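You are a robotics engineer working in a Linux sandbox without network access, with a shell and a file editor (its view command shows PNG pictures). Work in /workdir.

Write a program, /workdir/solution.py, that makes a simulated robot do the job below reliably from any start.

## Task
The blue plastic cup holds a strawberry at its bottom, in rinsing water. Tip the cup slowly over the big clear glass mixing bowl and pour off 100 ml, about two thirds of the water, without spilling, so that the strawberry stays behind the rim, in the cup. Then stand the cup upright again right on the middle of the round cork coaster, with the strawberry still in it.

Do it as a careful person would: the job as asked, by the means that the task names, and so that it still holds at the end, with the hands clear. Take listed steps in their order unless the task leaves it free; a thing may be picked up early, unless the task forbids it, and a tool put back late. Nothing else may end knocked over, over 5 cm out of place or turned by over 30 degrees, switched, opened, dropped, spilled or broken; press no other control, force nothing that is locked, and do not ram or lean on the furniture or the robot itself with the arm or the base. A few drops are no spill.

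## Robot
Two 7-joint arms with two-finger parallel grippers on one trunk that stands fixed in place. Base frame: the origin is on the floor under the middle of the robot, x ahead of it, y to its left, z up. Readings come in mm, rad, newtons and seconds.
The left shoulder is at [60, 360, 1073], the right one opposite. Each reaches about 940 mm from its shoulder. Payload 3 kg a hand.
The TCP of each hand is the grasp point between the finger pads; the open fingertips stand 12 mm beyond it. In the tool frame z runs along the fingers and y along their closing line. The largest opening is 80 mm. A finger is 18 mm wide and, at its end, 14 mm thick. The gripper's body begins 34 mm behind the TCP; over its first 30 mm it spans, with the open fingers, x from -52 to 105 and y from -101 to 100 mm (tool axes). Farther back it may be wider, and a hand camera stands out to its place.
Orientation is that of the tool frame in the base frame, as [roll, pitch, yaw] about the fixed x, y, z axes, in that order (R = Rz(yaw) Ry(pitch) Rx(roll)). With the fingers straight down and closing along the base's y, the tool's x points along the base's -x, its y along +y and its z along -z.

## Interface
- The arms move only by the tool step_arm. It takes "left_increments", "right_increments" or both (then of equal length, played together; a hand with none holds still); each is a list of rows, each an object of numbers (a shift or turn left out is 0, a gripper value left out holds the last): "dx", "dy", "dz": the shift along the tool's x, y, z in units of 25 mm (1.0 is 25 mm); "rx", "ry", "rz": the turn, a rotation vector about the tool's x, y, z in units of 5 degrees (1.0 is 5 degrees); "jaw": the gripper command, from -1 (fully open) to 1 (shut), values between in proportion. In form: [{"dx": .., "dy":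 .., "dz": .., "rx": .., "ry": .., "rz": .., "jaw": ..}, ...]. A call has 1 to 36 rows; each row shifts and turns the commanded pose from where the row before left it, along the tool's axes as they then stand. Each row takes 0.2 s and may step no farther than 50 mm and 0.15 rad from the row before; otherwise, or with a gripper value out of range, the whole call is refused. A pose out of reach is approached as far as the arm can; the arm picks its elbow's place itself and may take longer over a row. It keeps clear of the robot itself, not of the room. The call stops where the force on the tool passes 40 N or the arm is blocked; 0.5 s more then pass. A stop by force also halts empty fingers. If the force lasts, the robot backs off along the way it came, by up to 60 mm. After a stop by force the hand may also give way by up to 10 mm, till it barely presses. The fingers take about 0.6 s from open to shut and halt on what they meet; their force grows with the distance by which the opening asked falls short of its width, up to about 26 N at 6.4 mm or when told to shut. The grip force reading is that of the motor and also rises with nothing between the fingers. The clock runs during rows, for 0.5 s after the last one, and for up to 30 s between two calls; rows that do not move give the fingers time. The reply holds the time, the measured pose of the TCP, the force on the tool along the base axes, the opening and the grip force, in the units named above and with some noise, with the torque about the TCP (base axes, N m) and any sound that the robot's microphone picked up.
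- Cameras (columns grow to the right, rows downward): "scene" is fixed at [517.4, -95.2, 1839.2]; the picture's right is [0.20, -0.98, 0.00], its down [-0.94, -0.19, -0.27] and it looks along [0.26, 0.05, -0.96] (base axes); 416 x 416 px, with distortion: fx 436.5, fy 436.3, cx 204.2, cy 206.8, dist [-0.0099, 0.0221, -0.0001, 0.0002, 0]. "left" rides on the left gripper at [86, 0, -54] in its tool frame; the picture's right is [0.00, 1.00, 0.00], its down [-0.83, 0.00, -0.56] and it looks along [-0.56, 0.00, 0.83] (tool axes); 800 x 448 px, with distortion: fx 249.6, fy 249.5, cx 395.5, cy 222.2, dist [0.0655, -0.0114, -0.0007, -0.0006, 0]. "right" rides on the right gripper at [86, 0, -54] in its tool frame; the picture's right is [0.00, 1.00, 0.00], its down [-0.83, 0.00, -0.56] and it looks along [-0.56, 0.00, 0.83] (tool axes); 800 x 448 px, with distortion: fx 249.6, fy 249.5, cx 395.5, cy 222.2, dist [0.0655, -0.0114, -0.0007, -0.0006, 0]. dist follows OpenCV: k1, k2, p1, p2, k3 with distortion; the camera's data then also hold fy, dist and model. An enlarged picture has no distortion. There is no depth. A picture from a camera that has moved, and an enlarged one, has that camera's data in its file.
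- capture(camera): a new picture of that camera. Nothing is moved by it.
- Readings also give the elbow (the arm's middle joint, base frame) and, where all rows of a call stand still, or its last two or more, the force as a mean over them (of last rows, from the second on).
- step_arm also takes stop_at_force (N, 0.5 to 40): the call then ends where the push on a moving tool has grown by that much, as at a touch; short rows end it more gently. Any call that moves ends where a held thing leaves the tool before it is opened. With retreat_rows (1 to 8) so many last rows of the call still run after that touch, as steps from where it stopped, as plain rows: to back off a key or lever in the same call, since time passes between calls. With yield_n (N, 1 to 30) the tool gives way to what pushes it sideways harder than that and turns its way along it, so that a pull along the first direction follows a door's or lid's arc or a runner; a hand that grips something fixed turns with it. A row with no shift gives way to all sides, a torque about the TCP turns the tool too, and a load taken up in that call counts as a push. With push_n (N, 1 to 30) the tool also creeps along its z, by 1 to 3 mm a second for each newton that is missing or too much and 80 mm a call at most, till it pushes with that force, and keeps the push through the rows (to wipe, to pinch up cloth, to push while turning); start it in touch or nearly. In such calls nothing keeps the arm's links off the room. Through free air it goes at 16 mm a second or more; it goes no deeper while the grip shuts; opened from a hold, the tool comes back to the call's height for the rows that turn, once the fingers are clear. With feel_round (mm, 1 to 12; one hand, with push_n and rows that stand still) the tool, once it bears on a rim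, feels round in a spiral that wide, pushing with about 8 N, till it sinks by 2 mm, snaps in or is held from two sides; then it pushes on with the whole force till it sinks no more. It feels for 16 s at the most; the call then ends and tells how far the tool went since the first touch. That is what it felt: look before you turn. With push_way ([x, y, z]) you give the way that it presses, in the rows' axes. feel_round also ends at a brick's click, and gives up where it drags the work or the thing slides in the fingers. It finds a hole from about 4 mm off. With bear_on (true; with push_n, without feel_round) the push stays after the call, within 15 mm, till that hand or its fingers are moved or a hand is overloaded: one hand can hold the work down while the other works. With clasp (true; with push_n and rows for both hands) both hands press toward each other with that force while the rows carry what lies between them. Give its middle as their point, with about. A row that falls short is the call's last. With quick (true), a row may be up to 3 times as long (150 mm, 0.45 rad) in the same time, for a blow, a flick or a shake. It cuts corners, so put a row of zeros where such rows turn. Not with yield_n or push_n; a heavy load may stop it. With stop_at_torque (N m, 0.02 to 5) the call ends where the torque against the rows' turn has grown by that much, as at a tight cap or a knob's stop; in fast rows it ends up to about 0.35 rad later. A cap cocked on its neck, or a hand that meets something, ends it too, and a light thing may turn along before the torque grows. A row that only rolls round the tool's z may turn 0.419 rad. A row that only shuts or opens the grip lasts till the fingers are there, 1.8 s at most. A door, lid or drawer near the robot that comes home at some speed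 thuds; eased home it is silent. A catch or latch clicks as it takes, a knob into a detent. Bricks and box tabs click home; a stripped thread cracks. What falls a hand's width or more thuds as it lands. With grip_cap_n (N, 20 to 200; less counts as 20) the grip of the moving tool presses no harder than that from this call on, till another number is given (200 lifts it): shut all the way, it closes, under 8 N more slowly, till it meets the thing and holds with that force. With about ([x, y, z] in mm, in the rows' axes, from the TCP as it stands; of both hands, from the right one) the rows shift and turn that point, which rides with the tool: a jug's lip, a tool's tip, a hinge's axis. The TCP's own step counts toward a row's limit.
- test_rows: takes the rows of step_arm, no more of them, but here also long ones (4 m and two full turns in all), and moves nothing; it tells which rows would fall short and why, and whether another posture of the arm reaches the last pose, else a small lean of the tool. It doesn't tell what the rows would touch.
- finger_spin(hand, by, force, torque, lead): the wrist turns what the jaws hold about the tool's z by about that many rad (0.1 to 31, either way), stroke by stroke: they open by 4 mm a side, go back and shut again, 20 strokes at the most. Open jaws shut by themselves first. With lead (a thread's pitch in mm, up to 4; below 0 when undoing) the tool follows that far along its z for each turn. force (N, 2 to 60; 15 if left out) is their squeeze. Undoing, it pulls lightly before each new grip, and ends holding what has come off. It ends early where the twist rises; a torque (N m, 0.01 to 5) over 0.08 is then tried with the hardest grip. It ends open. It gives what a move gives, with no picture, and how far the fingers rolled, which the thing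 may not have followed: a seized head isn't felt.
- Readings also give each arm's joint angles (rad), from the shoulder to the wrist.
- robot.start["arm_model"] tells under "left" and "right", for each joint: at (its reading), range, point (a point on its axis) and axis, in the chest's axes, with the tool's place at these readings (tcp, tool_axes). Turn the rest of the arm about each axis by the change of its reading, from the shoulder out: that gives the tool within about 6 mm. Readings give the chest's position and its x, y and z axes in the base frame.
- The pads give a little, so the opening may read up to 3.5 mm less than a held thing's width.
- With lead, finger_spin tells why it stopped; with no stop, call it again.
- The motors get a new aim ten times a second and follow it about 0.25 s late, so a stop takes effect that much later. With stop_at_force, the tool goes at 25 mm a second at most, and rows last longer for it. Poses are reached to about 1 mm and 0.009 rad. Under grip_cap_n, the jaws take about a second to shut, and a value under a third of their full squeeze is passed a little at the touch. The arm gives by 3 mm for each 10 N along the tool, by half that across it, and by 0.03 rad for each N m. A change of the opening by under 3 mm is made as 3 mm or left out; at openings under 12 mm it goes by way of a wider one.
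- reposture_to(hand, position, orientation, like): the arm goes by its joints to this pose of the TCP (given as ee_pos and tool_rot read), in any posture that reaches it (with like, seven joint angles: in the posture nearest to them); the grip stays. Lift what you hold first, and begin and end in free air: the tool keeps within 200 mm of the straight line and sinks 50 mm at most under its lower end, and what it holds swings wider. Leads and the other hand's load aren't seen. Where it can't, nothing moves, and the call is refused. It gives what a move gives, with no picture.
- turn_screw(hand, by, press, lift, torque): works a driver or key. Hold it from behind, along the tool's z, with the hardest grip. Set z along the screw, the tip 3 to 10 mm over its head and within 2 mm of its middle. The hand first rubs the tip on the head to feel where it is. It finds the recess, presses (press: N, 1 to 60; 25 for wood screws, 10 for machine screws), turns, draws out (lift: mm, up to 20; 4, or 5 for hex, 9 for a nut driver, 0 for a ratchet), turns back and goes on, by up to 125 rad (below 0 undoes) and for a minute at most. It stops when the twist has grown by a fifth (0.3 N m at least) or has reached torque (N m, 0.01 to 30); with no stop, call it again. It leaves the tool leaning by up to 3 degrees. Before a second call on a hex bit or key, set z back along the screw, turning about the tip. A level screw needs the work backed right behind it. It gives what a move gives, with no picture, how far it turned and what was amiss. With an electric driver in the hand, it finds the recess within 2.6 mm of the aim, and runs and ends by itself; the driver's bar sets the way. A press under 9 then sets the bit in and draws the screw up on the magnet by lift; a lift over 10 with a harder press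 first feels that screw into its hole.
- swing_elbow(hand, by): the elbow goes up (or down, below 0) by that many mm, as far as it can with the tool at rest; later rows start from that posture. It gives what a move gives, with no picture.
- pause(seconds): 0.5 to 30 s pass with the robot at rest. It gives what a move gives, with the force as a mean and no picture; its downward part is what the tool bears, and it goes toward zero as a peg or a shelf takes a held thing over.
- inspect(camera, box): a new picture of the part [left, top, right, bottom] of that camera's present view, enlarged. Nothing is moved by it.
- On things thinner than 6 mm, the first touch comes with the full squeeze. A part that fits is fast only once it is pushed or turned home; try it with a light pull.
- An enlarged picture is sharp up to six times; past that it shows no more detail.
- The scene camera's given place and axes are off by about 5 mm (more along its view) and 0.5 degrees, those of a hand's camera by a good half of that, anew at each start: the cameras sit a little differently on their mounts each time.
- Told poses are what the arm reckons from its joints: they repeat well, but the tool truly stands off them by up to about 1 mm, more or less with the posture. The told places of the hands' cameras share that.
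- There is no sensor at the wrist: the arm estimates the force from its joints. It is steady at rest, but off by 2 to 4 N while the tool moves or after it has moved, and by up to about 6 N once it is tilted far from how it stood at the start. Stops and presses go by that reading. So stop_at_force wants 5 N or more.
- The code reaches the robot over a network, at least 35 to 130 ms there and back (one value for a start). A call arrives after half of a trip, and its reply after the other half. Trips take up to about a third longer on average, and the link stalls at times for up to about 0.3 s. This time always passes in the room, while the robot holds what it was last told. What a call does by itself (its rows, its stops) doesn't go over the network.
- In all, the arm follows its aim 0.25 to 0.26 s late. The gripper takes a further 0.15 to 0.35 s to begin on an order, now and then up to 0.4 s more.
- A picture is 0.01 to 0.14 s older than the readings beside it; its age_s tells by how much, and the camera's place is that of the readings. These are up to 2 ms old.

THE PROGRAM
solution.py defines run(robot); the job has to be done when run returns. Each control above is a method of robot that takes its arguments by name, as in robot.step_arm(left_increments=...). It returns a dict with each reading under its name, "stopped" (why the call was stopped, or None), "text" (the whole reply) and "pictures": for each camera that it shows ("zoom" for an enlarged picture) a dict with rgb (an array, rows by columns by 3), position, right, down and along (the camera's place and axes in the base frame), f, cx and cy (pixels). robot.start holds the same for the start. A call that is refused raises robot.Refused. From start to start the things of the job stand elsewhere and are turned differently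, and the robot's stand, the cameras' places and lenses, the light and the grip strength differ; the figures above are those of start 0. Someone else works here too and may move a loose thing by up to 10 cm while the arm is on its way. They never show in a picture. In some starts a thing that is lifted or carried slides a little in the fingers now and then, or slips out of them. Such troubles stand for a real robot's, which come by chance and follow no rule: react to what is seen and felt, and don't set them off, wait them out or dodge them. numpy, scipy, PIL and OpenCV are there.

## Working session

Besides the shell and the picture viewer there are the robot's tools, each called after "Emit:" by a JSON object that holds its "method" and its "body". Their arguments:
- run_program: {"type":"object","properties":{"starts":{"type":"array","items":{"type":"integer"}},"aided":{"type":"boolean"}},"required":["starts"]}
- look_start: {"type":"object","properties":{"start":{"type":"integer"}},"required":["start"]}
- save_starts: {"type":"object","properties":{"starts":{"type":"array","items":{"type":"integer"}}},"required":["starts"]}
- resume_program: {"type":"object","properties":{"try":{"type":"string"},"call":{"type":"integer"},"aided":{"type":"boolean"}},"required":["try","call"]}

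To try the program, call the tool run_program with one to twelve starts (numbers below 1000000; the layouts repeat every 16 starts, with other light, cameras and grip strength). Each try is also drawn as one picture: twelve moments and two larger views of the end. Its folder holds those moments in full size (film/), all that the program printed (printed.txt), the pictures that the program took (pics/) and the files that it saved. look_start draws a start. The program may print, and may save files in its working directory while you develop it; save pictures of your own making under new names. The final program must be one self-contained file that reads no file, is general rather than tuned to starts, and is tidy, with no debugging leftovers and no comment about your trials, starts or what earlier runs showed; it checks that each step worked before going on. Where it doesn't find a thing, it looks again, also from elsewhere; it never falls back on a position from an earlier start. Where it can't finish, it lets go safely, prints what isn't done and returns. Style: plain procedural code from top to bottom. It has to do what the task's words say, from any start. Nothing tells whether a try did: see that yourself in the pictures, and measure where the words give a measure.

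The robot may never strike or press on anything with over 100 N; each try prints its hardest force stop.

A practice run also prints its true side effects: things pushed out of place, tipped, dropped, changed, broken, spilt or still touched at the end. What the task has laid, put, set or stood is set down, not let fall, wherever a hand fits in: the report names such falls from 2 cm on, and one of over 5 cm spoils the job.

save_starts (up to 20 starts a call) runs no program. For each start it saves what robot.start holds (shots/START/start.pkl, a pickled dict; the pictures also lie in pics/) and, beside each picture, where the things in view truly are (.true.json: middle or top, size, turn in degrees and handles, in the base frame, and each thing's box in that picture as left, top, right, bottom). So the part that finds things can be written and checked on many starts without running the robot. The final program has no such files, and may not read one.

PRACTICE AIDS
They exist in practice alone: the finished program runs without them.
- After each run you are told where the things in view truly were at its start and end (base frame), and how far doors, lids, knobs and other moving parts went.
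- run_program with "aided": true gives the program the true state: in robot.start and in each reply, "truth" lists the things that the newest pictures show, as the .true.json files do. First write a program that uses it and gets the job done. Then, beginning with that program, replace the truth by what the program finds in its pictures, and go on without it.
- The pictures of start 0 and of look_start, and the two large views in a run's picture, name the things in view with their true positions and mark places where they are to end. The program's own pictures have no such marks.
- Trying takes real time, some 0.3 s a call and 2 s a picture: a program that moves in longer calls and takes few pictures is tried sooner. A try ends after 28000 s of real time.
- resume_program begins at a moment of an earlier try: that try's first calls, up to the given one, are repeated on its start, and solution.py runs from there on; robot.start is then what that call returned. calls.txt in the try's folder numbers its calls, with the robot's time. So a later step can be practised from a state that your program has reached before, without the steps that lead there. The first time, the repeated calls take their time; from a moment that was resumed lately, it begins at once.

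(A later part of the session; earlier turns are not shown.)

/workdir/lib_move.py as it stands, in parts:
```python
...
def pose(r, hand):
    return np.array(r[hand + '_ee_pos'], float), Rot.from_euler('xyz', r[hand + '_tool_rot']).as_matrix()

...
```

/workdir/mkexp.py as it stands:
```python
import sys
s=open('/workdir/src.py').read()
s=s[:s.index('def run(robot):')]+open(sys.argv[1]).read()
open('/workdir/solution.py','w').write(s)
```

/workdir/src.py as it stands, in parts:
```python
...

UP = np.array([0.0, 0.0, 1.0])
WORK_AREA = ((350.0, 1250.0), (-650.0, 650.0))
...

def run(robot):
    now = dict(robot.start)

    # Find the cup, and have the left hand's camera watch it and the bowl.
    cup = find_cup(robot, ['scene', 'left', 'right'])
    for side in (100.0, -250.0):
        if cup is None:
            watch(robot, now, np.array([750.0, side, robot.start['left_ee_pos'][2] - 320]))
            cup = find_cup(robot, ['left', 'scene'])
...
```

Emit:
{"method": "run_program", "body": {"starts": [7,8,9,10,11,12]}}

```text
start 7: the program ran to its end; ended at 68 s after 74 calls; force stops 0; side effects: none; picture: runs/016_start7/film.png
truly, at the start (base frame, mm): plastic cup middle [700.0, -140.0, 895.0], turned 180.0 degrees; glass mixing bowl middle [891.0, -55.0, 894.0], turned 83.0 degrees; wooden spatula middle [682.0, 224.0, 864.0], turned -4.0 degrees; wooden spatula middle [698.0, 280.0, 864.0], turned -8.0 degrees; utensil tray middle [710.0, 247.0, 854.0], turned -6.0 degrees; table card stand middle [625.0, -540.0, 891.0], turned 140.0 degrees
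truly, at the end (base frame, mm): plastic cup middle [700.0, -141.0, 895.0], turned -180.0 degrees; glass mixing bowl middle [891.0, -55.0, 894.0], turned 83.0 degrees; strawberry middle [708.0, -135.0, 870.0], turned -138.0 degrees; cork coaster middle [700.0, -140.0, 853.0], turned 180.0 degrees; wooden spatula middle [682.0, 224.0, 864.0], turned -4.0 degrees; utensil tray middle [710.0, 247.0, 854.0], turned -6.0 degrees; wooden spatula middle [698.0, 280.0, 864.0], turned -8.0 degrees; table card stand middle [625.0, -540.0, 891.0], turned 140.0 degrees; class sign middle [799.0, -622.0, 1007.0], turned 141.0 degrees
truly, parts that move: top mould drawer slides from 0 (shut) to 240 (open) mm: 0 at the start, 0 to 0 on the way, 0 at the end
ip [  0.5   3.  -21.8] [ 0.1  0.2 -0. ] 0.91 lean 57.0
   bowl? [892. -48. 941.] 0.37 [-0.12 -0.1  -0.1 ] 32
  t 40.2 right [ 890.9  -53.8 1014.8] [ 0.2  0.7 -0.4] [0.714, 1.0, -0.576, 1.091, 1.075, 0.445, 1.419] 67.9 [-0.9, -0.5, -0.1] None []
   grip [  0.7   3.2 -21.6] [ 0.2  0.  -0. ] 0.89 lean 61.3
   bowl? [892. -48. 941.] 0.37 [-0.14 -0.12 -0.12] 33
  t 47.2 right [ 895.   -79.1 1011.8] [ 0.2 -0.5  0.6] [0.227, 0.929, 0.017, 1.134, 1.918, 0.763, 0.976] 67.9 [-1.1, -0.5, 1.9] None []
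   grip [  0.1   2.7 -22.2] [ 0.  -0.2 -0. ] 1.0 lean 0.5
   level 50.9 score 0.061 rival 0.007 room 147.5
   level 50.9 score 0.065 rival 0.006 room 147.5
POUR first 48.0 last 61.2 steepest 61.3 room 147.5 held back 4.5 poured 99.5
   berry 0.056 [-0.05  0.05  0.13]
   bowl? [892. -48. 941.] 0.41 [-0.11 -0.1  -0.1 ] 38
   coaster left [ 702.5 -137.   857.8] [ 703.9 -139.8  857.3] 0.94
  t 54.6 right [ 701.2 -137.1 1009.8] [-0.5  0.6 -0.8] [0.126, 0.34, 0.061, 2.089, 2.155, 0.976, 0.574] 67.9 [-1.1, -0.3, 0.5] None []
   grip [  0.1   2.7 -22. ] [ 0.1 -0.2 -0. ] 1.0 lean 0.5
  t 56.5 right [ 701.8 -137.8  930.7] [ 0.1 -0.1  0.9] [0.112, 0.506, 0.058, 2.053, 2.185, 1.049, 0.452] 67.9 [0.2, 0.4, -0.1] None []
   grip [  0.3   2.9 -21.7] [ 0.  -0.2 -0. ] 1.0 lean 0.2
   coaster left [ 702.5 -134.   857.8] [ 704.  -139.2  858.1] 0.74
   cup over it [ 707.6 -132.5  951.2] 0.87
   way [ -3.64212369  -6.99150251 -15.39905348]
  t 58.1 right [ 698.3 -144.9  930.7] [ 0.1 -0.1  0. ] [0.103, 0.496, 0.054, 2.072, 2.176, 1.059, 0.452] 67.9 [0.5, 0.8, -1.3] None []
  t 62.2 right [ 698.4 -144.5  915.8] [ 0.1  0.4 13.6] [0.131, 0.529, 0.024, 2.061, 2.19, 1.082, 0.435] 67.9 [-0.1, 0.2, 1.6] stopped in row 12 (right hand): the force on the tool changed by as much as was asked; the commanded pose now lies on the row's line, as far along as the tool got []
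   coaster left [ 702.5 -134.   857.8] [ 704.  -138.7  858.7] 0.72
   cup over it [ 704.2 -139.6  936.6] 0.87
   way down [-0.25238324  0.81748158  0.        ]
  t 65.5 right [ 660.7 -198.2  919.3] [-0.6 -0.3  0.6] [0.059, 0.433, -0.014, 2.222, 2.119, 1.173, 0.415] 79.9 [-0.7, -0.3, 1.2] None []
  t 67.2 right [ 649.9 -215.1 1049. ] [ 0.6 -0.5 -0.3] [0.049, 0.113, -0.017, 2.306, 2.0, 1.066, 0.651] 79.9 [-0.4, 0.5, -0.4] None []
   cup left [ 704.2 -140.6  935.9] 1.0
   coaster left [ 702.5 -134.   857.8] [ 704.  -139.2  858.1] 0.73
   cup over it [ 704.3 -140.6  935.8] 1.0
   final way [-0.31434104  1.03058327  0.        ]
Poured 99 ml.

start 8: the program ran to its end; ended at 68 s after 74 calls; force stops 0; side effects: none; picture: runs/016_start8/film.png
truly, at the start (base frame, mm): plastic cup middle [700.0, -90.0, 895.0], turned 180.0 degrees; glass mixing bowl middle [911.0, -17.0, 894.0], turned -6.0 degrees; wooden spatula middle [682.0, 274.0, 864.0], turned -4.0 degrees; utensil tray middle [710.0, 297.0, 854.0], turned -6.0 degrees; wooden spatula middle [698.0, 330.0, 864.0], turned -8.0 degrees; cork coaster middle [700.0, -90.0, 853.0], turned 180.0 degrees
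truly, at the end (base frame, mm): plastic cup middle [700.0, -91.0, 895.0], turned 180.0 degrees; glass mixing bowl middle [911.0, -17.0, 894.0], turned -5.0 degrees; strawberry middle [702.0, -84.0, 870.0], turned 168.0 degrees; cork coaster middle [700.0, -90.0, 853.0], turned -180.0 degrees; wooden spatula middle [682.0, 274.0, 864.0], turned -4.0 degrees; utensil tray middle [710.0, 297.0, 854.0], turned -6.0 degrees; wooden spatula middle [698.0, 330.0, 864.0], turned -8.0 degrees; table card stand middle [625.0, -490.0, 891.0], turned 140.0 degrees; class sign middle [799.0, -572.0, 1007.0], turned 141.0 degrees
, 1.068, 0.443, 1.407] 67.0 [1.4, 3.0, -2.4] None []
   grip [ -2.9  -1.6 -17.3] [ 0.3  0.3 -0. ] 0.91 lean 56.8
   bowl? [904.  -8. 941.] 0.48 [-0.09 -0.08 -0.08] 45
  t 40.0 right [ 886.1  -20.4 1015.7] [ 0.1 -0.3  0.3] [0.709, 1.018, -0.525, 1.04, 0.998, 0.436, 1.468] 66.8 [0.3, 1.7, -1.3] None []
   grip [ -2.6  -1.4 -17.7] [ 0.2  0.3 -0. ] 0.92 lean 61.3
   bowl? [904.  -8. 941.] 0.46 [-0.12 -0.1  -0.1 ] 50
  t 46.8 right [ 893.   -50.5 1015.1] [ 0.6  0.1 -0.1] [0.246, 0.96, 0.044, 1.079, 1.869, 0.742, 1.023] 66.8 [0.4, 3.4, -1.9] None []
   grip [ -3.2  -2.3 -17.3] [ 0.2  0.3 -0. ] 0.99 lean 0.4
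   level 50.5 score 0.069 rival 0.008 room 146.5
   level 50.5 score 0.075 rival 0.007 room 146.5
POUR first 47.7 last 61.1 steepest 61.3 room 146.5 held back 5.4 poured 98.8
   berry 0.022 [-0.08  0.02  0.09]
   bowl? [904.  -8. 941.] 0.51 [-0.06 -0.04 -0.03] 40
   coaster left [695. -83. 858.] [695.9 -86.8 856.5] 0.9
  t 54.2 right [ 696.2  -88.4 1015.4] [-0.1  0.7 -0.2] [0.141, 0.361, 0.126, 2.037, 2.115, 0.93, 0.599] 66.8 [0.3, 5.0, -2.4] None []
   grip [ -3.1  -2.3 -17.2] [ 0.2  0.1 -0. ] 0.99 lean 0.3
  t 56.0 right [696.  -89.3 934.5] [-0.4 -0.1 -0.3] [0.129, 0.525, 0.122, 2.009, 2.162, 1.007, 0.469] 66.8 [-0.9, 4.4, -2.1] None []
   grip [ -3.2  -2.3 -17.5] [ 0.1  0.  -0. ] 1.0 lean 0.4
   coaster left [695.  -81.5 858. ] [695.8 -85.8 857.7] 0.72
   cup over it [693.1 -81.  953.9] 0.86
   way [  2.73394755  -4.45449971 -17.94427314]
  t 57.6 right [698.9 -94.1 934.3] [ 0.2 -0.3 -0.2] [0.124, 0.531, 0.119, 2.002, 2.154, 1.012, 0.476] 66.8 [1.2, 3.6, -1.4] None []
  t 62.1 right [699.4 -93.7 917.8] [ 0.5  0.4 15. ] [0.122, 0.567, 0.119, 1.99, 2.162, 1.026, 0.447] 66.8 [0.5, 3.7, -0.2] stopped in row 14 (right hand): the force on the tool changed by as much as was asked; the commanded pose now lies on the row's line, as far along as the tool got []
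   coaster left [695. -80. 858.] [696.1 -85.6 857.9] 0.72
   cup over it [696.5 -85.6 937. ] 0.88
   way down [-0.40356036  1.14830168  0.        ]
  t 65.4 right [ 666.3 -150.1  920.3] [-0.  -0.5 -0.5] [0.045, 0.471, 0.087, 2.152, 2.093, 1.122, 0.433] 79.8 [0.7, 5.0, -0.6] None []
  t 67.2 right [ 655.4 -166.5 1051. ] [-0.8  0.8  0.7] [0.028, 0.157, 0.091, 2.241, 1.99, 1.042, 0.672] 79.8 [0.1, 4.5, -0.7] None []
   cup left [696.5 -86.6 936.1] 0.99
   coaster left [695. -80. 858.] [696.  -85.7 857.7] 0.72
   cup over it [696.5 -86.5 936.1] 1.0
   final way [-0.4134468   1.22774712  0.        ]
Poured 99 ml.

start 9: the program ran to its end; ended at 90 s after 93 calls; force stops 0; side effects: none; picture: runs/016_start9/film.png
truly, at the start (base frame, mm): plastic cup middle [700.0, -90.0, 895.0], turned 180.0 degrees; glass mixing bowl middle [917.0, -13.0, 894.0], turned 93.0 degrees; wooden spatula middle [682.0, 274.0, 864.0], turned -4.0 degrees; wooden spatula middle [698.0, 330.0, 864.0], turned -8.0 degrees; utensil tray middle [710.0, 296.0, 854.0], turned -6.0 degrees
truly, at the end (base frame, mm): plastic cup middle [700.0, -90.0, 895.0], turned 172.0 degrees; glass mixing bowl middle [917.0, -13.0, 894.0], turned 93.0 degrees; strawberry middle [698.0, -81.0, 871.0], turned 121.0 degrees; cork coaster middle [700.0, -90.0, 853.0], turned -180.0 degrees; wooden spatula middle [682.0, 274.0, 864.0], turned -4.0 degrees; utensil tray middle [710.0, 296.0, 854.0], turned -6.0 degrees; wooden spatula middle [698.0, 330.0, 864.0], turned -8.0 degrees; table card stand middle [625.0, -490.0, 891.0], turned 140.0 degrees; class sign middle [799.0, -573.0, 1007.0], turned 140.0 degrees
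truly, parts that move: top mould drawer slides from 0 (shut) to 240 (open) mm: 0 at the start, 0 to 0 on the way, 0 at the end
.442, 1.435] 67.2 [0.3, -0.1, -2.1] None []
   grip [  0.5  -0.3 -21.5] [ 0.7  0.6 -0.1] 0.93 lean 57.1
   bowl? [914.  -6. 936.] 0.45 [-0.1  -0.08 -0.08] 32
  t 60.6 right [ 888.5  -24.3 1009.7] [-0.3 -0.3 -0.2] [0.705, 1.03, -0.531, 1.033, 1.004, 0.435, 1.47] 67.2 [1.6, -0.4, -0.9] None []
   grip [  0.5  -0.4 -21.8] [ 0.8  0.7 -0.1] 0.92 lean 61.5
   bowl? [916.  -6. 936.] 0.47 [-0.11 -0.09 -0.09] 33
  t 67.7 right [ 894.5  -49.7 1006.1] [ 0.3  0.1 -0.1] [0.246, 0.979, 0.049, 1.065, 1.873, 0.735, 1.014] 64.1 [0.1, 0.4, -1.7] None []
   grip [ -2.7  -0.9 -23.3] [-0.6 -2.8  0.1] 0.85 lean 3.7
   level 50.9 score 0.076 rival 0.014 room 147.5
   level 50.9 score 0.082 rival 0.012 room 147.5
POUR first 48.6 last 61.4 steepest 61.5 room 147.5 held back 5.1 poured 98.9
   berry 0.05 [-0.08  0.05  0.2 ]
   bowl? [914.  -6. 936.] 0.51 [-0.09 -0.07 -0.04] 24
   coaster left [699.5 -80.  853. ] [699.8 -88.9 848.6] 0.81
  t 76.1 right [ 699.2  -86.6 1005.8] [-0.2  0.4  1.2] [0.124, 0.4, 0.134, 2.03, 2.152, 0.99, 0.543] 64.1 [1.9, -1.1, -1.2] None []
   grip [ -2.6  -0.7 -23.1] [-0.7 -3.   0.1] 0.96 lean 0.5
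  t 78.2 right [699.6 -87.  924.1] [ 0.3 -0.2  0.2] [0.112, 0.576, 0.129, 1.988, 2.178, 1.077, 0.407] 64.1 [-0.1, -1.5, -2.7] None []
   grip [ -2.8  -0.5 -22.4] [-0.7 -2.8  0.1] 0.94 lean 0.2
   coaster left [699.5 -80.  853. ] [700.1 -86.4 851.4] 0.63
   cup over it [703.5 -73.9 940.1] 0.88
   way [ -3.3960727  -10.76312547  -9.08709381]
  t 80.0 right [696.3 -97.6 923.6] [ 0.1  0.2 -0.5] [0.099, 0.564, 0.124, 2.009, 2.166, 1.093, 0.408] 64.1 [1.0, -1.9, -1.3] None []
  t 83.6 right [696.3 -97.3 915.6] [ 0.   0.3 14.5] [0.098, 0.583, 0.124, 2.004, 2.168, 1.098, 0.396] 64.1 [1.4, -2.7, -0.6] stopped in row 9 (right hand): the force on the tool changed by as much as was asked; the commanded pose now lies on the row's line, as far along as the tool got []
   coaster left [699.5 -78.5 853. ] [699.8 -84.7 853.3] 0.6
   cup over it [700.2 -84.6 931.5] 0.89
   way down [-0.31627371  0.07620914  0.        ]
  t 87.1 right [ 663.3 -153.9  918.9] [-0.2 -0.5  0.4] [0.021, 0.489, 0.091, 2.162, 2.1, 1.19, 0.382] 79.9 [0.6, -0.2, -1.1] None []
  t 89.0 right [ 653.2 -172.1 1048.6] [-0.  -0.9 -0.3] [0.0, 0.171, 0.093, 2.257, 2.012, 1.11, 0.613] 79.9 [0.5, -2.2, -1.9] None []
   cup left [700.3 -85.  931. ] 0.98
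   coaster left [699.5 -78.5 853. ] [699.9 -85.4 852.6] 0.62
   cup over it [700.3 -85.  931.1] 0.99
   final way [-0.36759375  0.1825022   0.        ]
Poured 99 ml.

start 10: the program ran to its end; ended at 71 s after 76 calls; force stops 0; side effects: none; picture: runs/016_start10/film.png
truly, at the start (base frame, mm): plastic cup middle [700.0, -140.0, 895.0], turned 180.0 degrees; glass mixing bowl middle [910.0, -34.0, 894.0], turned -8.0 degrees; table card stand middle [625.0, -540.0, 891.0], turned 140.0 degrees; class sign middle [799.0, -622.0, 1007.0], turned 141.0 degrees; cork coaster middle [700.0, -140.0, 853.0], turned 180.0 degrees
truly, at the end (base frame, mm): plastic cup middle [700.0, -141.0, 895.0], turned 167.0 degrees; glass mixing bowl middle [910.0, -34.0, 894.0], turned -8.0 degrees; cork coaster middle [700.0, -140.0, 853.0], turned -180.0 degrees; wooden spatula middle [682.0, 224.0, 864.0], turned -4.0 degrees; utensil tray middle [710.0, 247.0, 854.0], turned -6.0 degrees; wooden spatula middle [698.0, 280.0, 864.0], turned -8.0 degrees; table card stand middle [625.0, -540.0, 891.0], turned 140.0 degrees; class sign middle [799.0, -622.0, 1007.0], turned 141.0 degrees
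truly, parts that move: top mould drawer slides from 0 (shut) to 240 (open) mm: 0 at the start, 0 to 0 on the way, 0 at the end
6, 1.035, 0.435, 1.431] 67.0 [0.6, -1.3, -0.2] None []
   grip [ -2.    1.8 -22.3] [ 0.9 -0.6 -0.1] 0.91 lean 61.1
   bowl? [904. -24. 939.] 0.35 [-0.15 -0.12 -0.12] 39
  t 48.5 right [ 895.6  -63.3 1008.8] [ 0.2 -0.3 -0. ] [0.227, 0.96, 0.052, 1.096, 1.908, 0.749, 0.979] 64.3 [-0.9, -0.5, 1.1] None []
   grip [ -4.1   1.  -24.1] [-0.6 -3.9  0.1] 0.79 lean 3.4
   level 50.0 score 0.079 rival 0.019 room 145.3
   level 49.9 score 0.083 rival 0.018 room 145.0
POUR first 48.3 last 61.3 steepest 61.1 room 145.2 held back 6.3 poured 96.9
   berry 0.054 [-0.08  0.05  0.13]
   bowl? [902. -26. 939.] 0.46 [-0.11 -0.1  -0.09] 40
   coaster left [ 696.5 -134.   856.1] [ 696.9 -137.   855.3] 0.91
  t 56.4 right [ 693.6 -139.  1008.1] [-0.1 -0.1  1.1] [0.028, 0.346, 0.147, 2.119, 2.161, 1.035, 0.508] 63.6 [-0.2, -0.4, 1.2] None []
   grip [ -4.7   1.3 -27.3] [ 0.7 -3.6 -0.1] 0.9 lean 1.3
  t 57.7 right [ 693.  -139.  1003.7] [-0.1  0.2 -0.1] [0.024, 0.354, 0.148, 2.121, 2.162, 1.044, 0.517] 63.6 [0.0, -0.6, 1.4] None []
   grip [ -4.7   1.3 -26.6] [ 0.7 -3.6 -0.1] 0.89 lean 0.3
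  t 59.6 right [ 692.7 -139.7  924. ] [-0.4 -0.4  0.5] [0.051, 0.524, 0.108, 2.087, 2.215, 1.121, 0.403] 63.6 [-1.4, -0.1, 1.8] None []
   grip [ -4.9   1.5 -26.7] [ 0.7 -3.5 -0.1] 0.87 lean 0.3
   coaster left [ 696.5 -129.5  856.1] [ 696.8 -136.1  856.2] 0.72
   cup over it [ 694.2 -129.1  945.7] 0.86
   way [  2.65977341  -7.09269521 -11.61469848]
  t 61.3 right [ 695.3 -147.1  923. ] [-0.1 -0.3 -1. ] [0.044, 0.527, 0.101, 2.082, 2.199, 1.129, 0.41] 63.6 [-2.4, 0.2, 1.4] None []
  t 65.0 right [ 695.5 -146.6  912.9] [ 0.2  0.5 15.4] [0.042, 0.552, 0.101, 2.073, 2.203, 1.136, 0.394] 63.6 [-1.1, -1.1, 3.4] stopped in row 10 (right hand): the force on the tool changed by as much as was asked; the commanded pose now lies on the row's line, as far along as the tool got []
   coaster left [ 696.5 -131.   856.1] [ 697.  -135.9  856.5] 0.71
   cup over it [ 696.9 -136.6  934.7] 0.88
   way down [0.09370005 0.89478786 0.        ]
  t 68.3 right [ 657.7 -199.8  915.9] [-0.4 -0.1  0.1] [-0.033, 0.459, 0.065, 2.231, 2.129, 1.23, 0.38] 79.8 [-0.2, 0.1, 2.3] None []
  t 70.1 right [ 646.2 -217.1 1045.5] [ 0.  -0.9 -0.4] [-0.049, 0.129, 0.065, 2.327, 2.042, 1.133, 0.613] 79.8 [-2.3, 0.1, 1.4] None []
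   cup left [ 696.9 -137.4  934.1] 1.0
   coaster left [ 696.5 -129.5  856.1] [ 697.  -136.1  856.4] 0.72
   cup over it [ 696.9 -137.4  934.2] 1.0
   final way [0.04918701 1.10924733 0.        ]
Poured 97 ml.

start 11: the program ran to its end; ended at 105 s after 111 calls; force stops 0; side effects: none; picture: runs/016_start11/film.png
truly, at the start (base frame, mm): plastic cup middle [700.0, -90.0, 895.0], turned 180.0 degrees; glass mixing bowl middle [904.0, 7.0, 894.0], turned -1.0 degrees; wooden spatula middle [682.0, 274.0, 864.0], turned -4.0 degrees; wooden spatula middle [698.0, 330.0, 864.0], turned -8.0 degrees; utensil tray middle [710.0, 296.0, 854.0], turned -6.0 degrees; cork coaster middle [700.0, -90.0, 853.0], turned 180.0 degrees
truly, at the end (base frame, mm): plastic cup middle [700.0, -90.0, 895.0], turned 170.0 degrees; glass mixing bowl middle [904.0, 7.0, 894.0], turned -1.0 degrees; strawberry middle [703.0, -84.0, 870.0], turned -147.0 degrees; cork coaster middle [700.0, -90.0, 853.0], turned 180.0 degrees; wooden spatula middle [682.0, 274.0, 864.0], turned -4.0 degrees; utensil tray middle [710.0, 296.0, 854.0], turned -6.0 degrees; wooden spatula middle [698.0, 330.0, 864.0], turned -8.0 degrees; table card stand middle [625.0, -490.0, 891.0], turned 140.0 degrees; class sign middle [799.0, -573.0, 1007.0], turned 140.0 degrees
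truly, parts that move: top mould drawer slides from 0 (shut) to 240 (open) mm: 0 at the start, 0 to 0 on the way, 0 at the end
72, 0.419, 1.367] 64.4 [-0.9, -0.6, 1.3] None []
   grip [ -4.4   0.6 -17.7] [ 0.1 -1.1 -0. ] 0.86 lean 57.8
   bowl? [899.  10. 939.] 0.39 [-0.09 -0.07 -0.08] 37
  t 76.1 right [ 876.8   -4.1 1014. ] [-0.1  0.9  0. ] [0.717, 1.002, -0.492, 1.059, 1.004, 0.419, 1.431] 64.4 [-1.1, -0.6, 0.6] None []
   grip [ -4.5   0.5 -17.2] [ 0.2 -1.2 -0. ] 0.87 lean 61.9
   bowl? [898.  16. 939.] 0.43 [-0.13 -0.1  -0.1 ] 34
  t 83.4 right [ 884.2  -36.3 1013.4] [ 0.3 -0.5 -0.1] [0.236, 0.951, 0.087, 1.103, 1.892, 0.749, 0.963] 64.1 [-0.4, -0.3, 1.0] None []
   grip [ -4.4   0.4 -18.4] [ 0.2 -1.2 -0. ] 0.87 lean 0.2
   level 51.5 score 0.058 rival 0.014 room 148.9
   level 51.5 score 0.064 rival 0.012 room 148.9
POUR first 50.1 last 61.8 steepest 61.9 room 148.9 held back 5.1 poured 98.8
   berry 0.064 [-0.05  0.06  0.16]
   bowl? [898.  14. 939.] 0.49 [-0.07 -0.05 -0.04] 32
   coaster left [696.5 -81.5 855.7] [696.9 -87.8 853.7] 0.89
  t 91.4 right [ 694.6  -89.  1012.8] [0.2 0.2 0.5] [0.101, 0.372, 0.159, 2.044, 2.119, 0.958, 0.578] 64.4 [-0.3, -0.5, 0.5] None []
   grip [ -4.4   0.8 -18.4] [ 0.2 -1.1 -0. ] 0.95 lean 0.1
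  t 93.3 right [694.5 -88.8 931.1] [ 0.5  0.2 -0.2] [0.094, 0.539, 0.154, 2.011, 2.162, 1.028, 0.442] 64.1 [0.2, 0.2, 1.9] None []
   grip [ -4.2   0.2 -18.5] [ 0.2 -1.1 -0. ] 0.88 lean 0.1
   coaster left [696.5 -80.  855.7] [696.9 -86.7 855. ] 0.69
   cup over it [695.1 -77.8 950.6] 0.88
   way [  1.87082568  -8.21294576 -16.90121436]
  t 95.2 right [696.2 -96.9 931.1] [-0.2  0.1  0. ] [0.086, 0.539, 0.148, 2.012, 2.149, 1.037, 0.449] 64.4 [-0.4, 0.0, 0.9] None []
  t 99.5 right [695.9 -96.1 915.2] [-0.3  0.8 14.1] [0.084, 0.574, 0.148, 2.0, 2.155, 1.049, 0.424] 64.4 [-0.2, -2.1, 2.1] stopped in row 13 (right hand): the force on the tool changed by as much as was asked; the commanded pose now lies on the row's line, as far along as the tool got []
   coaster left [696.5 -80.  855.7] [697.1 -85.7 856.1] 0.69
   cup over it [697.  -86.  934.1] 0.89
   way down [0.1571667 0.361344  0.       ]
  t 103.0 right [ 662.8 -151.9  918.5] [ 0.6 -0.1  0.3] [0.009, 0.476, 0.117, 2.166, 2.103, 1.14, 0.405] 79.9 [0.1, -0.8, 1.4] None []
  t 104.8 right [ 652.3 -169.9 1047.6] [-0.2 -0.9 -0.9] [-0.014, 0.161, 0.12, 2.257, 2.004, 1.066, 0.646] 79.9 [0.8, -1.0, 0.6] None []
   cup left [696.8 -86.6 933.6] 1.0
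   coaster left [696.5 -80.  855.7] [697.1 -86.1 855.6] 0.71
   cup over it [696.9 -86.5 933.6] 1.0
   final way [0.2750595  0.41550533 0.        ]
Poured 99 ml.

start 12: the program ran to its end; ended at 77 s after 79 calls; force stops 0; side effects: none; picture: runs/016_start12/film.png
truly, at the start (base frame, mm): plastic cup middle [700.0, -190.0, 895.0], turned 180.0 degrees; glass mixing bowl middle [920.0, -100.0, 894.0], turned -61.0 degrees; wooden spatula middle [682.0, 174.0, 864.0], turned -4.0 degrees; wooden spatula middle [698.0, 230.0, 864.0], turned -8.0 degrees; utensil tray middle [710.0, 196.0, 854.0], turned -6.0 degrees
truly, at the end (base frame, mm): plastic cup middle [699.0, -190.0, 895.0], turned 177.0 degrees; glass mixing bowl middle [920.0, -100.0, 894.0], turned -61.0 degrees; strawberry middle [702.0, -186.0, 870.0], turned 146.0 degrees; cork coaster middle [700.0, -190.0, 853.0], turned -180.0 degrees; wooden spatula middle [682.0, 174.0, 864.0], turned -4.0 degrees; utensil tray middle [710.0, 196.0, 854.0], turned -6.0 degrees; wooden spatula middle [698.0, 230.0, 864.0], turned -8.0 degrees; table card stand middle [625.0, -590.0, 891.0], turned 140.0 degrees
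 99.3
   berry 0.051 [-0.08  0.04  0.12]
   bowl? [916. -94. 943.] 0.47 [-0.06 -0.03 -0.02] 36
   coaster left [ 696.5 -182.   859.6] [ 697.7 -187.9  857.3] 0.89
  t 56.0 right [ 694.8 -190.4 1015.8] [-0.5 -0.6 -0.4] [0.113, 0.281, -0.021, 2.164, 2.142, 1.019, 0.578] 67.8 [0.3, 0.4, -2.0] None []
   grip [ -5.3  -0.7 -18.9] [-0.4 -0.8  0. ] 0.9 lean 0.3
  t 57.9 right [ 695.9 -189.4  935.5] [0.8 0.6 0.8] [0.094, 0.459, -0.016, 2.133, 2.203, 1.119, 0.438] 67.8 [0.1, 1.3, -1.0] None []
   grip [ -5.2  -0.4 -18.5] [-0.4 -0.6  0. ] 0.88 lean 0.7
   coaster left [ 698.  -179.   859.6] [ 697.7 -186.5  858.8] 0.74
   cup over it [ 696.9 -179.2  957.8] 0.81
   way [  0.87107657  -6.36872585 -20.23725229]
  t 59.7 right [ 696.2 -196.3  934.8] [-0.6 -0.5 -0.7] [0.087, 0.461, -0.021, 2.135, 2.19, 1.127, 0.442] 67.8 [-0.7, 1.9, -1.3] None []
  t 64.6 right [ 696.9 -196.7  915.8] [ 0.7 -0.4 14. ] [0.082, 0.504, -0.019, 2.121, 2.197, 1.147, 0.415] 67.8 [-0.6, 0.7, -0.3] stopped in row 16 (right hand): the force on the tool changed by as much as was asked; the commanded pose now lies on the row's line, as far along as the tool got []
   coaster left [ 698.  -179.   859.6] [ 697.7 -186.3  859. ] 0.71
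   cup over it [ 697.2 -187.6  938.1] 0.87
   way down [0.54820874 2.48718423 0.        ]
  t 66.2 right [ 696.6 -196.9  924.1] [-0.3 -0.2  0.3] [0.082, 0.485, -0.017, 2.126, 2.194, 1.138, 0.426] 67.8 [0.9, -0.6, -2.5] None []
  t 67.4 right [ 696.7 -194.4  923.7] [-0.4  0.  -0.4] [0.084, 0.487, -0.016, 2.126, 2.197, 1.136, 0.424] 67.8 [0.1, -0.1, -1.9] None []
  t 70.8 right [ 697.2 -194.4  915.6] [ 0.5  0.  12.9] [0.08, 0.506, -0.014, 2.119, 2.203, 1.145, 0.412] 67.8 [-0.1, 1.3, -1.1] stopped in row 9 (right hand): the force on the tool changed by as much as was asked; the commanded pose now lies on the row's line, as far along as the tool got []
   coaster left [ 696.5 -179.   859.6] [ 697.9 -186.4  858.9] 0.7
   cup over it [ 697.4 -185.5  938. ] 0.89
   way down [0.51886921 0.40092041 0.        ]
  t 74.2 right [ 656.3 -244.7  918.4] [-0.3  0.5 -0.2] [0.016, 0.417, -0.056, 2.267, 2.122, 1.223, 0.391] 80.0 [0.1, 0.4, -1.6] None []
  t 76.0 right [ 643.9 -260.7 1048.7] [ 0.1 -0.4  0.3] [0.007, 0.086, -0.063, 2.353, 2.002, 1.105, 0.625] 80.0 [-1.5, 0.6, -4.1] None []
   cup left [ 697.4 -186.1  937.5] 1.0
   coaster left [ 696.5 -179.   859.6] [ 697.8 -186.7  858.6] 0.68
   cup over it [ 697.4 -186.1  937.6] 1.0
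   final way [0.46240698 0.48550452 0.        ]
Poured 99 ml.
```

```bash
cd /workdir; cat > lg.sh <<'EOF'
#!/bin/bash
sed -E 's/\[[^],]*,[^],]*,[^],]*,[^],]*,[^],]*,[^],]*,[^]]*\]//; s/ None \[\]//; s/; the commanded pose.*//' $1/printed.txt | grep -v 'bowl?' | cut -c1-190
EOF
chmod +x lg.sh; for s in 9 11; do echo == $s; ./lg.sh runs/016_start$s | head -75 | sed '/POUR/q'; done; echo == 10;  ./lg.sh runs/016_start10 | sed '/POUR/q' | grep -E 'grip|shut|error'
```

```text
== 9
   cup scene [699.7 -81.9 935.6] 1.0
  t 4.2 left [ 745.3  190.8 1180. ] [-0.   0.2 -0.3]  79.9 [2.6, 0.9, 0.7]
   cup left [700.  -85.2 931. ] 0.99
  t 11.1 right [ 641.5 -183.3 1022.2] [-0.2 -0.2  0.2]  79.9 [0.7, -1.3, -1.7]
   cup right [696.9 -94.2 938.5] 0.98
  t 13.1 right [ 651.  -170.6  919.1] [-0.4  0.1 -0.4]  79.9 [0.1, -2.7, -1.5]
   cup right [697.3 -93.8 938.1] 0.98
   camera error [-2.   0.4  4.7] [6.6 6.8]
  t 14.6 right [ 669.6 -140.2  918.8] [-0.1  0.  -0.3]  79.9 [-0.4, -1.4, -2.3]
   cup right [697.1 -94.2 938.2] 1.0
  t 16.8 right [697.5 -93.3 916.6] [-0.2  0.8  0. ]  79.9 [-0.2, -1.8, -1.3]
   grip [  1.2   0.2 -22.3] [ 0.3 -0.1 -0. ] 1.0 lean 0.3
   shut 67.0 27.9
  t 21.6 right [697.5 -94.  996.8] [-0.3  0.2 -8.9]  11.0 [0.9, -2.3, -1.3] stopped in row 8 (right hand): the held thing left the tool
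The cup slipped out of the fingers; water may have been spilt.
  t 24.9 right [ 664.2 -150.1  999.4] [-0.1 -0.2 -0.4]  79.9 [0.9, -1.5, -1.8]
  t 26.8 right [ 654.  -167.2 1129.8] [0.  0.1 0.4]  79.9 [0.3, -1.4, -1.6]
   cup left [702.9 -87.6 930.7] 0.99
  t 28.9 right [ 644.2 -185.  1021.6] [ 0.1  0.3 -0.1]  79.9 [0.7, -2.5, -1.2]
   cup right [699.6 -96.2 938.4] 0.97
  t 30.9 right [ 653.2 -172.4  920. ] [-0.5  0.1  0.6]  79.9 [0.2, -2.2, -0.5]
   cup right [700.1 -95.9 937.9] 0.97
   camera error [-1.7  0.4  4.4] [6.6 6.9]
  t 32.5 right [ 672.1 -142.1  918.6] [-0.1  0.  -0.3]  79.9 [0.9, -2.0, -2.3]
   cup right [699.8 -96.2 938.2] 0.99
  t 34.6 right [700.5 -96.6 916.2] [ 0.3 -0.3 -0.8]  79.9 [-0.5, -2.1, -1.4]
   grip [  0.1  -0.5 -22.6] [ 0.4  0.2 -0.1] 0.99 lean 0.3
   shut 67.7 27.6
  t 38.7 right [ 699.5  -96.  1006. ] [-0.3  0.1  0.6]  67.7 [0.2, -2.0, -4.8]
   grip [  0.6  -0.3 -22.5] [ 0.6  0.1 -0.1] 0.98 lean 0.3
  t 43.1 right [ 896.6  -55.  1005.5] [0.3 0.8 0. ]  67.7 [0.3, -1.4, -3.6]
   grip [  0.2  -0.2 -22.5] [ 0.6  0.2 -0.1] 1.0 lean 0.2
   level 14.9 score 0.135 rival 0.005 room 48.6
   level 14.9 score 0.135 rival 0.005 room 48.6
  t 46.8 right [ 894.4  -49.7 1005.2] [ 0.6  0.3 -0.3]  67.7 [1.2, -1.4, -3.3]
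  t 49.3 right [ 893.2  -45.2 1013. ] [ 0.5 -0.6  1.2]  67.7 [1.0, -1.6, -2.2]
   grip [  0.1  -1.3 -21.9] [ 0.6  0.2 -0.1] 0.99 lean 20.8
  t 54.4 right [ 890.9  -33.6 1012.2] [-0.5  0.9 -1.2]  67.4 [0.7, -0.1, -2.3]
   grip [  0.6  -0.2 -21.5] [ 0.5  0.3 -0.1] 0.99 lean 43.7
  t 58.3 right [ 889.2  -26.3 1012.2] [-0.1 -0.1  0.8]  67.2 [0.3, -0.1, -2.1]
   grip [  0.5  -0.3 -21.5] [ 0.7  0.6 -0.1] 0.93 lean 57.1
  t 60.6 right [ 888.5  -24.3 1009.7] [-0.3 -0.3 -0.2]  67.2 [1.6, -0.4, -0.9]
   grip [  0.5  -0.4 -21.8] [ 0.8  0.7 -0.1] 0.92 lean 61.5
  t 67.7 right [ 894.5  -49.7 1006.1] [ 0.3  0.1 -0.1]  64.1 [0.1, 0.4, -1.7]
   grip [ -2.7  -0.9 -23.3] [-0.6 -2.8  0.1] 0.85 lean 3.7
   level 50.9 score 0.076 rival 0.014 room 147.5
   level 50.9 score 0.082 rival 0.012 room 147.5
POUR first 48.6 last 61.4 steepest 61.5 room 147.5 held back 5.1 poured 98.9
== 11
   cup scene [699.8 -85.4 939.9] 0.97
  t 4.2 left [ 737.4  195.9 1185.3] [-0.4  0.3  0.7]  79.9 [0.7, -0.2, -2.3]
   cup left [697.  -86.3 933.7] 0.99
  t 11.1 right [ 639.  -184.6 1025. ] [ 0.2 -0.3  0.3]  79.9 [-0.3, -2.8, 2.5]
   cup right [699.2 -92.9 933.7] 0.98
  t 13.0 right [ 653.6 -169.   914.6] [-0.1  0.4 -0.1]  79.9 [-0.2, -0.4, 2.0]
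   cup right [699.4 -92.4 933.4] 1.0
   camera error [ 2.4 -0.3  1.8] [6.5 5.7]
  t 14.6 right [ 671.3 -138.6  913.9] [-0.5  0.2 -0.5]  79.9 [-0.5, -1.6, 2.3]
   cup right [699.  -92.6 933.5] 1.0
  t 16.8 right [697.8 -94.3 916.9] [ 0.  -0.3  0.3]  79.9 [-1.4, -1.1, 2.1]
   grip [ -2.1  -0.3 -16.8] [ 0.1 -0.2 -0. ] 1.0 lean 0.2
   shut 67.3 21.8
  t 21.4 right [697.4 -93.7 967.8] [ -0.4   0.2 -46.1]  0.0 [-0.4, -1.1, 1.6] stopped in row 6 (right hand): the held thing left the tool
The cup slipped out of the fingers; water may have been spilt.
  t 24.6 right [ 664.3 -150.3  971. ] [ 0.1 -0.6  0.2]  79.9 [-0.6, 0.0, 1.2]
  t 26.4 right [ 654.  -167.1 1101.2] [-0.1  0.4  0.2]  79.9 [-0.7, -1.5, 0.7]
   cup left [697.  -86.8 933.7] 0.99
  t 28.3 right [ 638.9 -184.5 1025.1] [0.2 0.2 0.4]  79.9 [0.1, -0.6, 3.2]
   cup right [699.3 -93.3 933.5] 0.98
  t 30.2 right [ 653.2 -170.8  914.1] [-0.5 -1.  -0.4]  79.9 [-1.0, -0.7, 1.1]
   cup right [699.3 -92.9 933.3] 1.0
   camera error [ 2.3 -0.3  2. ] [6.3 5.7]
  t 31.9 right [ 672.  -139.6  913.8] [ 0.4 -0.3 -0.5]  79.9 [-1.2, -1.4, 2.4]
   cup right [699.  -93.2 933.5] 1.0
  t 34.0 right [698.2 -94.1 917.4] [0.3 0.4 0.8]  79.9 [-0.7, -2.1, 0.9]
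   grip [ -1.1  -0.1 -16.4] [ 0.4 -0.4 -0. ] 1.0 lean 0.3
   shut 65.2 22.2
  t 39.2 right [ 697.6  -94.  1003.3] [ -0.5  -0.1 -11. ]  0.0 [0.0, -0.9, 1.4] stopped in row 8 (right hand): the held thing left the tool
The cup slipped out of the fingers; water may have been spilt.
  t 42.4 right [ 664.2 -149.8 1005.8] [-0.  -0.  -0.5]  79.9 [-0.5, -0.3, 1.1]
  t 44.2 right [ 653.8 -167.1 1135.6] [-0.1 -0.1 -0.2]  79.9 [1.0, -1.0, 1.1]
   cup left [706.7 -94.7 933.6] 0.99
  t 46.3 right [ 647.5 -192.  1024.2] [ 0.7 -0.3 -0.4]  79.9 [-1.3, -0.2, 1.8]
   cup right [ 708.9 -100.9  933.8] 0.98
  t 48.2 right [ 661.9 -177.   915.9] [-0.2 -0.4  1.1]  79.9 [-0.2, -1.3, 1.5]
   cup right [ 708.8 -100.9  933.7] 1.0
   camera error [ 2.1 -0.2  2.1] [6.4 5.7]
  t 49.6 right [ 680.2 -146.6  914.8] [-0.2  0.3  0.1]  79.9 [-0.3, -0.9, 1.0]
   cup right [ 708.4 -101.   933.5] 1.0
  t 51.8 right [ 707.8 -102.7  915.5] [ 0.4 -0.4 -0.8]  79.9 [-1.7, -2.3, 1.6]
   grip [ -1.9  -0.5 -18.1] [ 0.3 -0.3 -0. ] 0.99 lean 0.2
   shut 65.9 22.2
  t 56.3 right [ 707.7 -103.4 1012.9] [ 0.1 -0.8  0.3]  65.9 [0.3, -0.8, 0.5]
   grip [ -2.1   0.7 -18. ] [-0.2 -0.3  0. ] 0.99 lean 0.9
  t 60.3 right [ 885.1  -33.9 1012.3] [-0.1  0.3 -0.3]  65.9 [-0.5, -0.2, -0.4]
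   grip [ -2.1   0.6 -17.8] [-0.3 -0.1  0. ] 0.99 lean 0.2
   level 15.4 score 0.131 rival 0.007 room 50.1
   level 15.4 score 0.131 rival 0.006 room 50.1
  t 64.9 right [ 883.7  -26.5 1019.3] [ 0.3 -0.1 -0. ]  64.4 [0.9, 0.8, -2.1]
   grip [ -4.3   0.8 -18.1] [ 0.3 -1.2 -0. ] 0.9 lean 22.7
  t 70.0 right [ 879.   -15.6 1017.8] [-0.4  0.4  0.1]  64.4 [-0.4, -2.8, 0.7]
   grip [ -4.1   0.7 -17.6] [ 0.3 -1.2 -0. ] 0.95 lean 44.3
  t 73.9 right [ 877.5   -8.3 1015.7] [-0.1 -0.9  0.3]  64.4 [-0.9, -0.6, 1.3]
   grip [ -4.4   0.6 -17.7] [ 0.1 -1.1 -0. ] 0.86 lean 57.8
  t 76.1 right [ 876.8   -4.1 1014. ] [-0.1  0.9  0. ]  64.4 [-1.1, -0.6, 0.6]
   grip [ -4.5   0.5 -17.2] [ 0.2 -1.2 -0. ] 0.87 lean 61.9
  t 83.4 right [ 884.2  -36.3 1013.4] [ 0.3 -0.5 -0.1]  64.1 [-0.4, -0.3, 1.0]
   grip [ -4.4   0.4 -18.4] [ 0.2 -1.2 -0. ] 0.87 lean 0.2
   level 51.5 score 0.058 rival 0.014 room 148.9
   level 51.5 score 0.064 rival 0.012 room 148.9
POUR first 50.1 last 61.8 steepest 61.9 room 148.9 held back 5.1 poured 98.8
== 10
   camera error [-3.3 -1.4  2.9] [9.7 9.7]
   grip [ -0.8   2.4 -23. ] [ 0.4 -0.3 -0.1] 1.0 lean 0.2
   shut 68.5 22.4
   grip [ -1.6   1.3 -23.2] [ 0.7 -1.1 -0.1] 1.0 lean 1.0
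   grip [ -1.6   1.1 -23.4] [ 0.6 -1.2 -0.1] 0.99 lean 0.2
   grip [ -1.5   1.2 -23.6] [ 0.6 -1.1 -0.1] 0.97 lean 20.5
   grip [ -1.5   1.4 -23. ] [ 0.8 -1.2 -0.1] 0.99 lean 44.2
   grip [ -1.8   1.5 -22.6] [ 0.7 -0.7 -0.1] 0.91 lean 56.7
   grip [ -2.    1.8 -22.3] [ 0.9 -0.6 -0.1] 0.91 lean 61.1
   grip [ -4.1   1.  -24.1] [-0.6 -3.9  0.1] 0.79 lean 3.4
```

```bash
cd /workdir && cat > build.py <<'EOF'
import sys
s=open('/workdir/src.py').read()
if sys.argv[1]=='final':
    s=''.join(l for l in s.splitlines(True) if not l.rstrip().endswith('#DEV'))
else:
    s=''.join(l.replace('print(','log(') if l.rstrip().endswith('#DEV') and 'POUR' not in l else l for l in s.splitlines(True))
    s=s.replace("UP = np.array([0.0, 0.0, 1.0])","def log(*a):\n    with open('log.txt','a') as f: print(*a,file=f)\n\n\nUP = np.array([0.0, 0.0, 1.0])",1)
if len(sys.argv)>2:
    s=s.replace('def run(robot):','def job(robot):')+'\n\n'+open(sys.argv[2]).read()
open('/workdir/solution.py','w').write(s)
EOF
sed -i 's#\$1/printed.txt#$1/log.txt#' lg.sh; python3 build.py dev && python3 -c "import solution"
```

```text
(no output)
```

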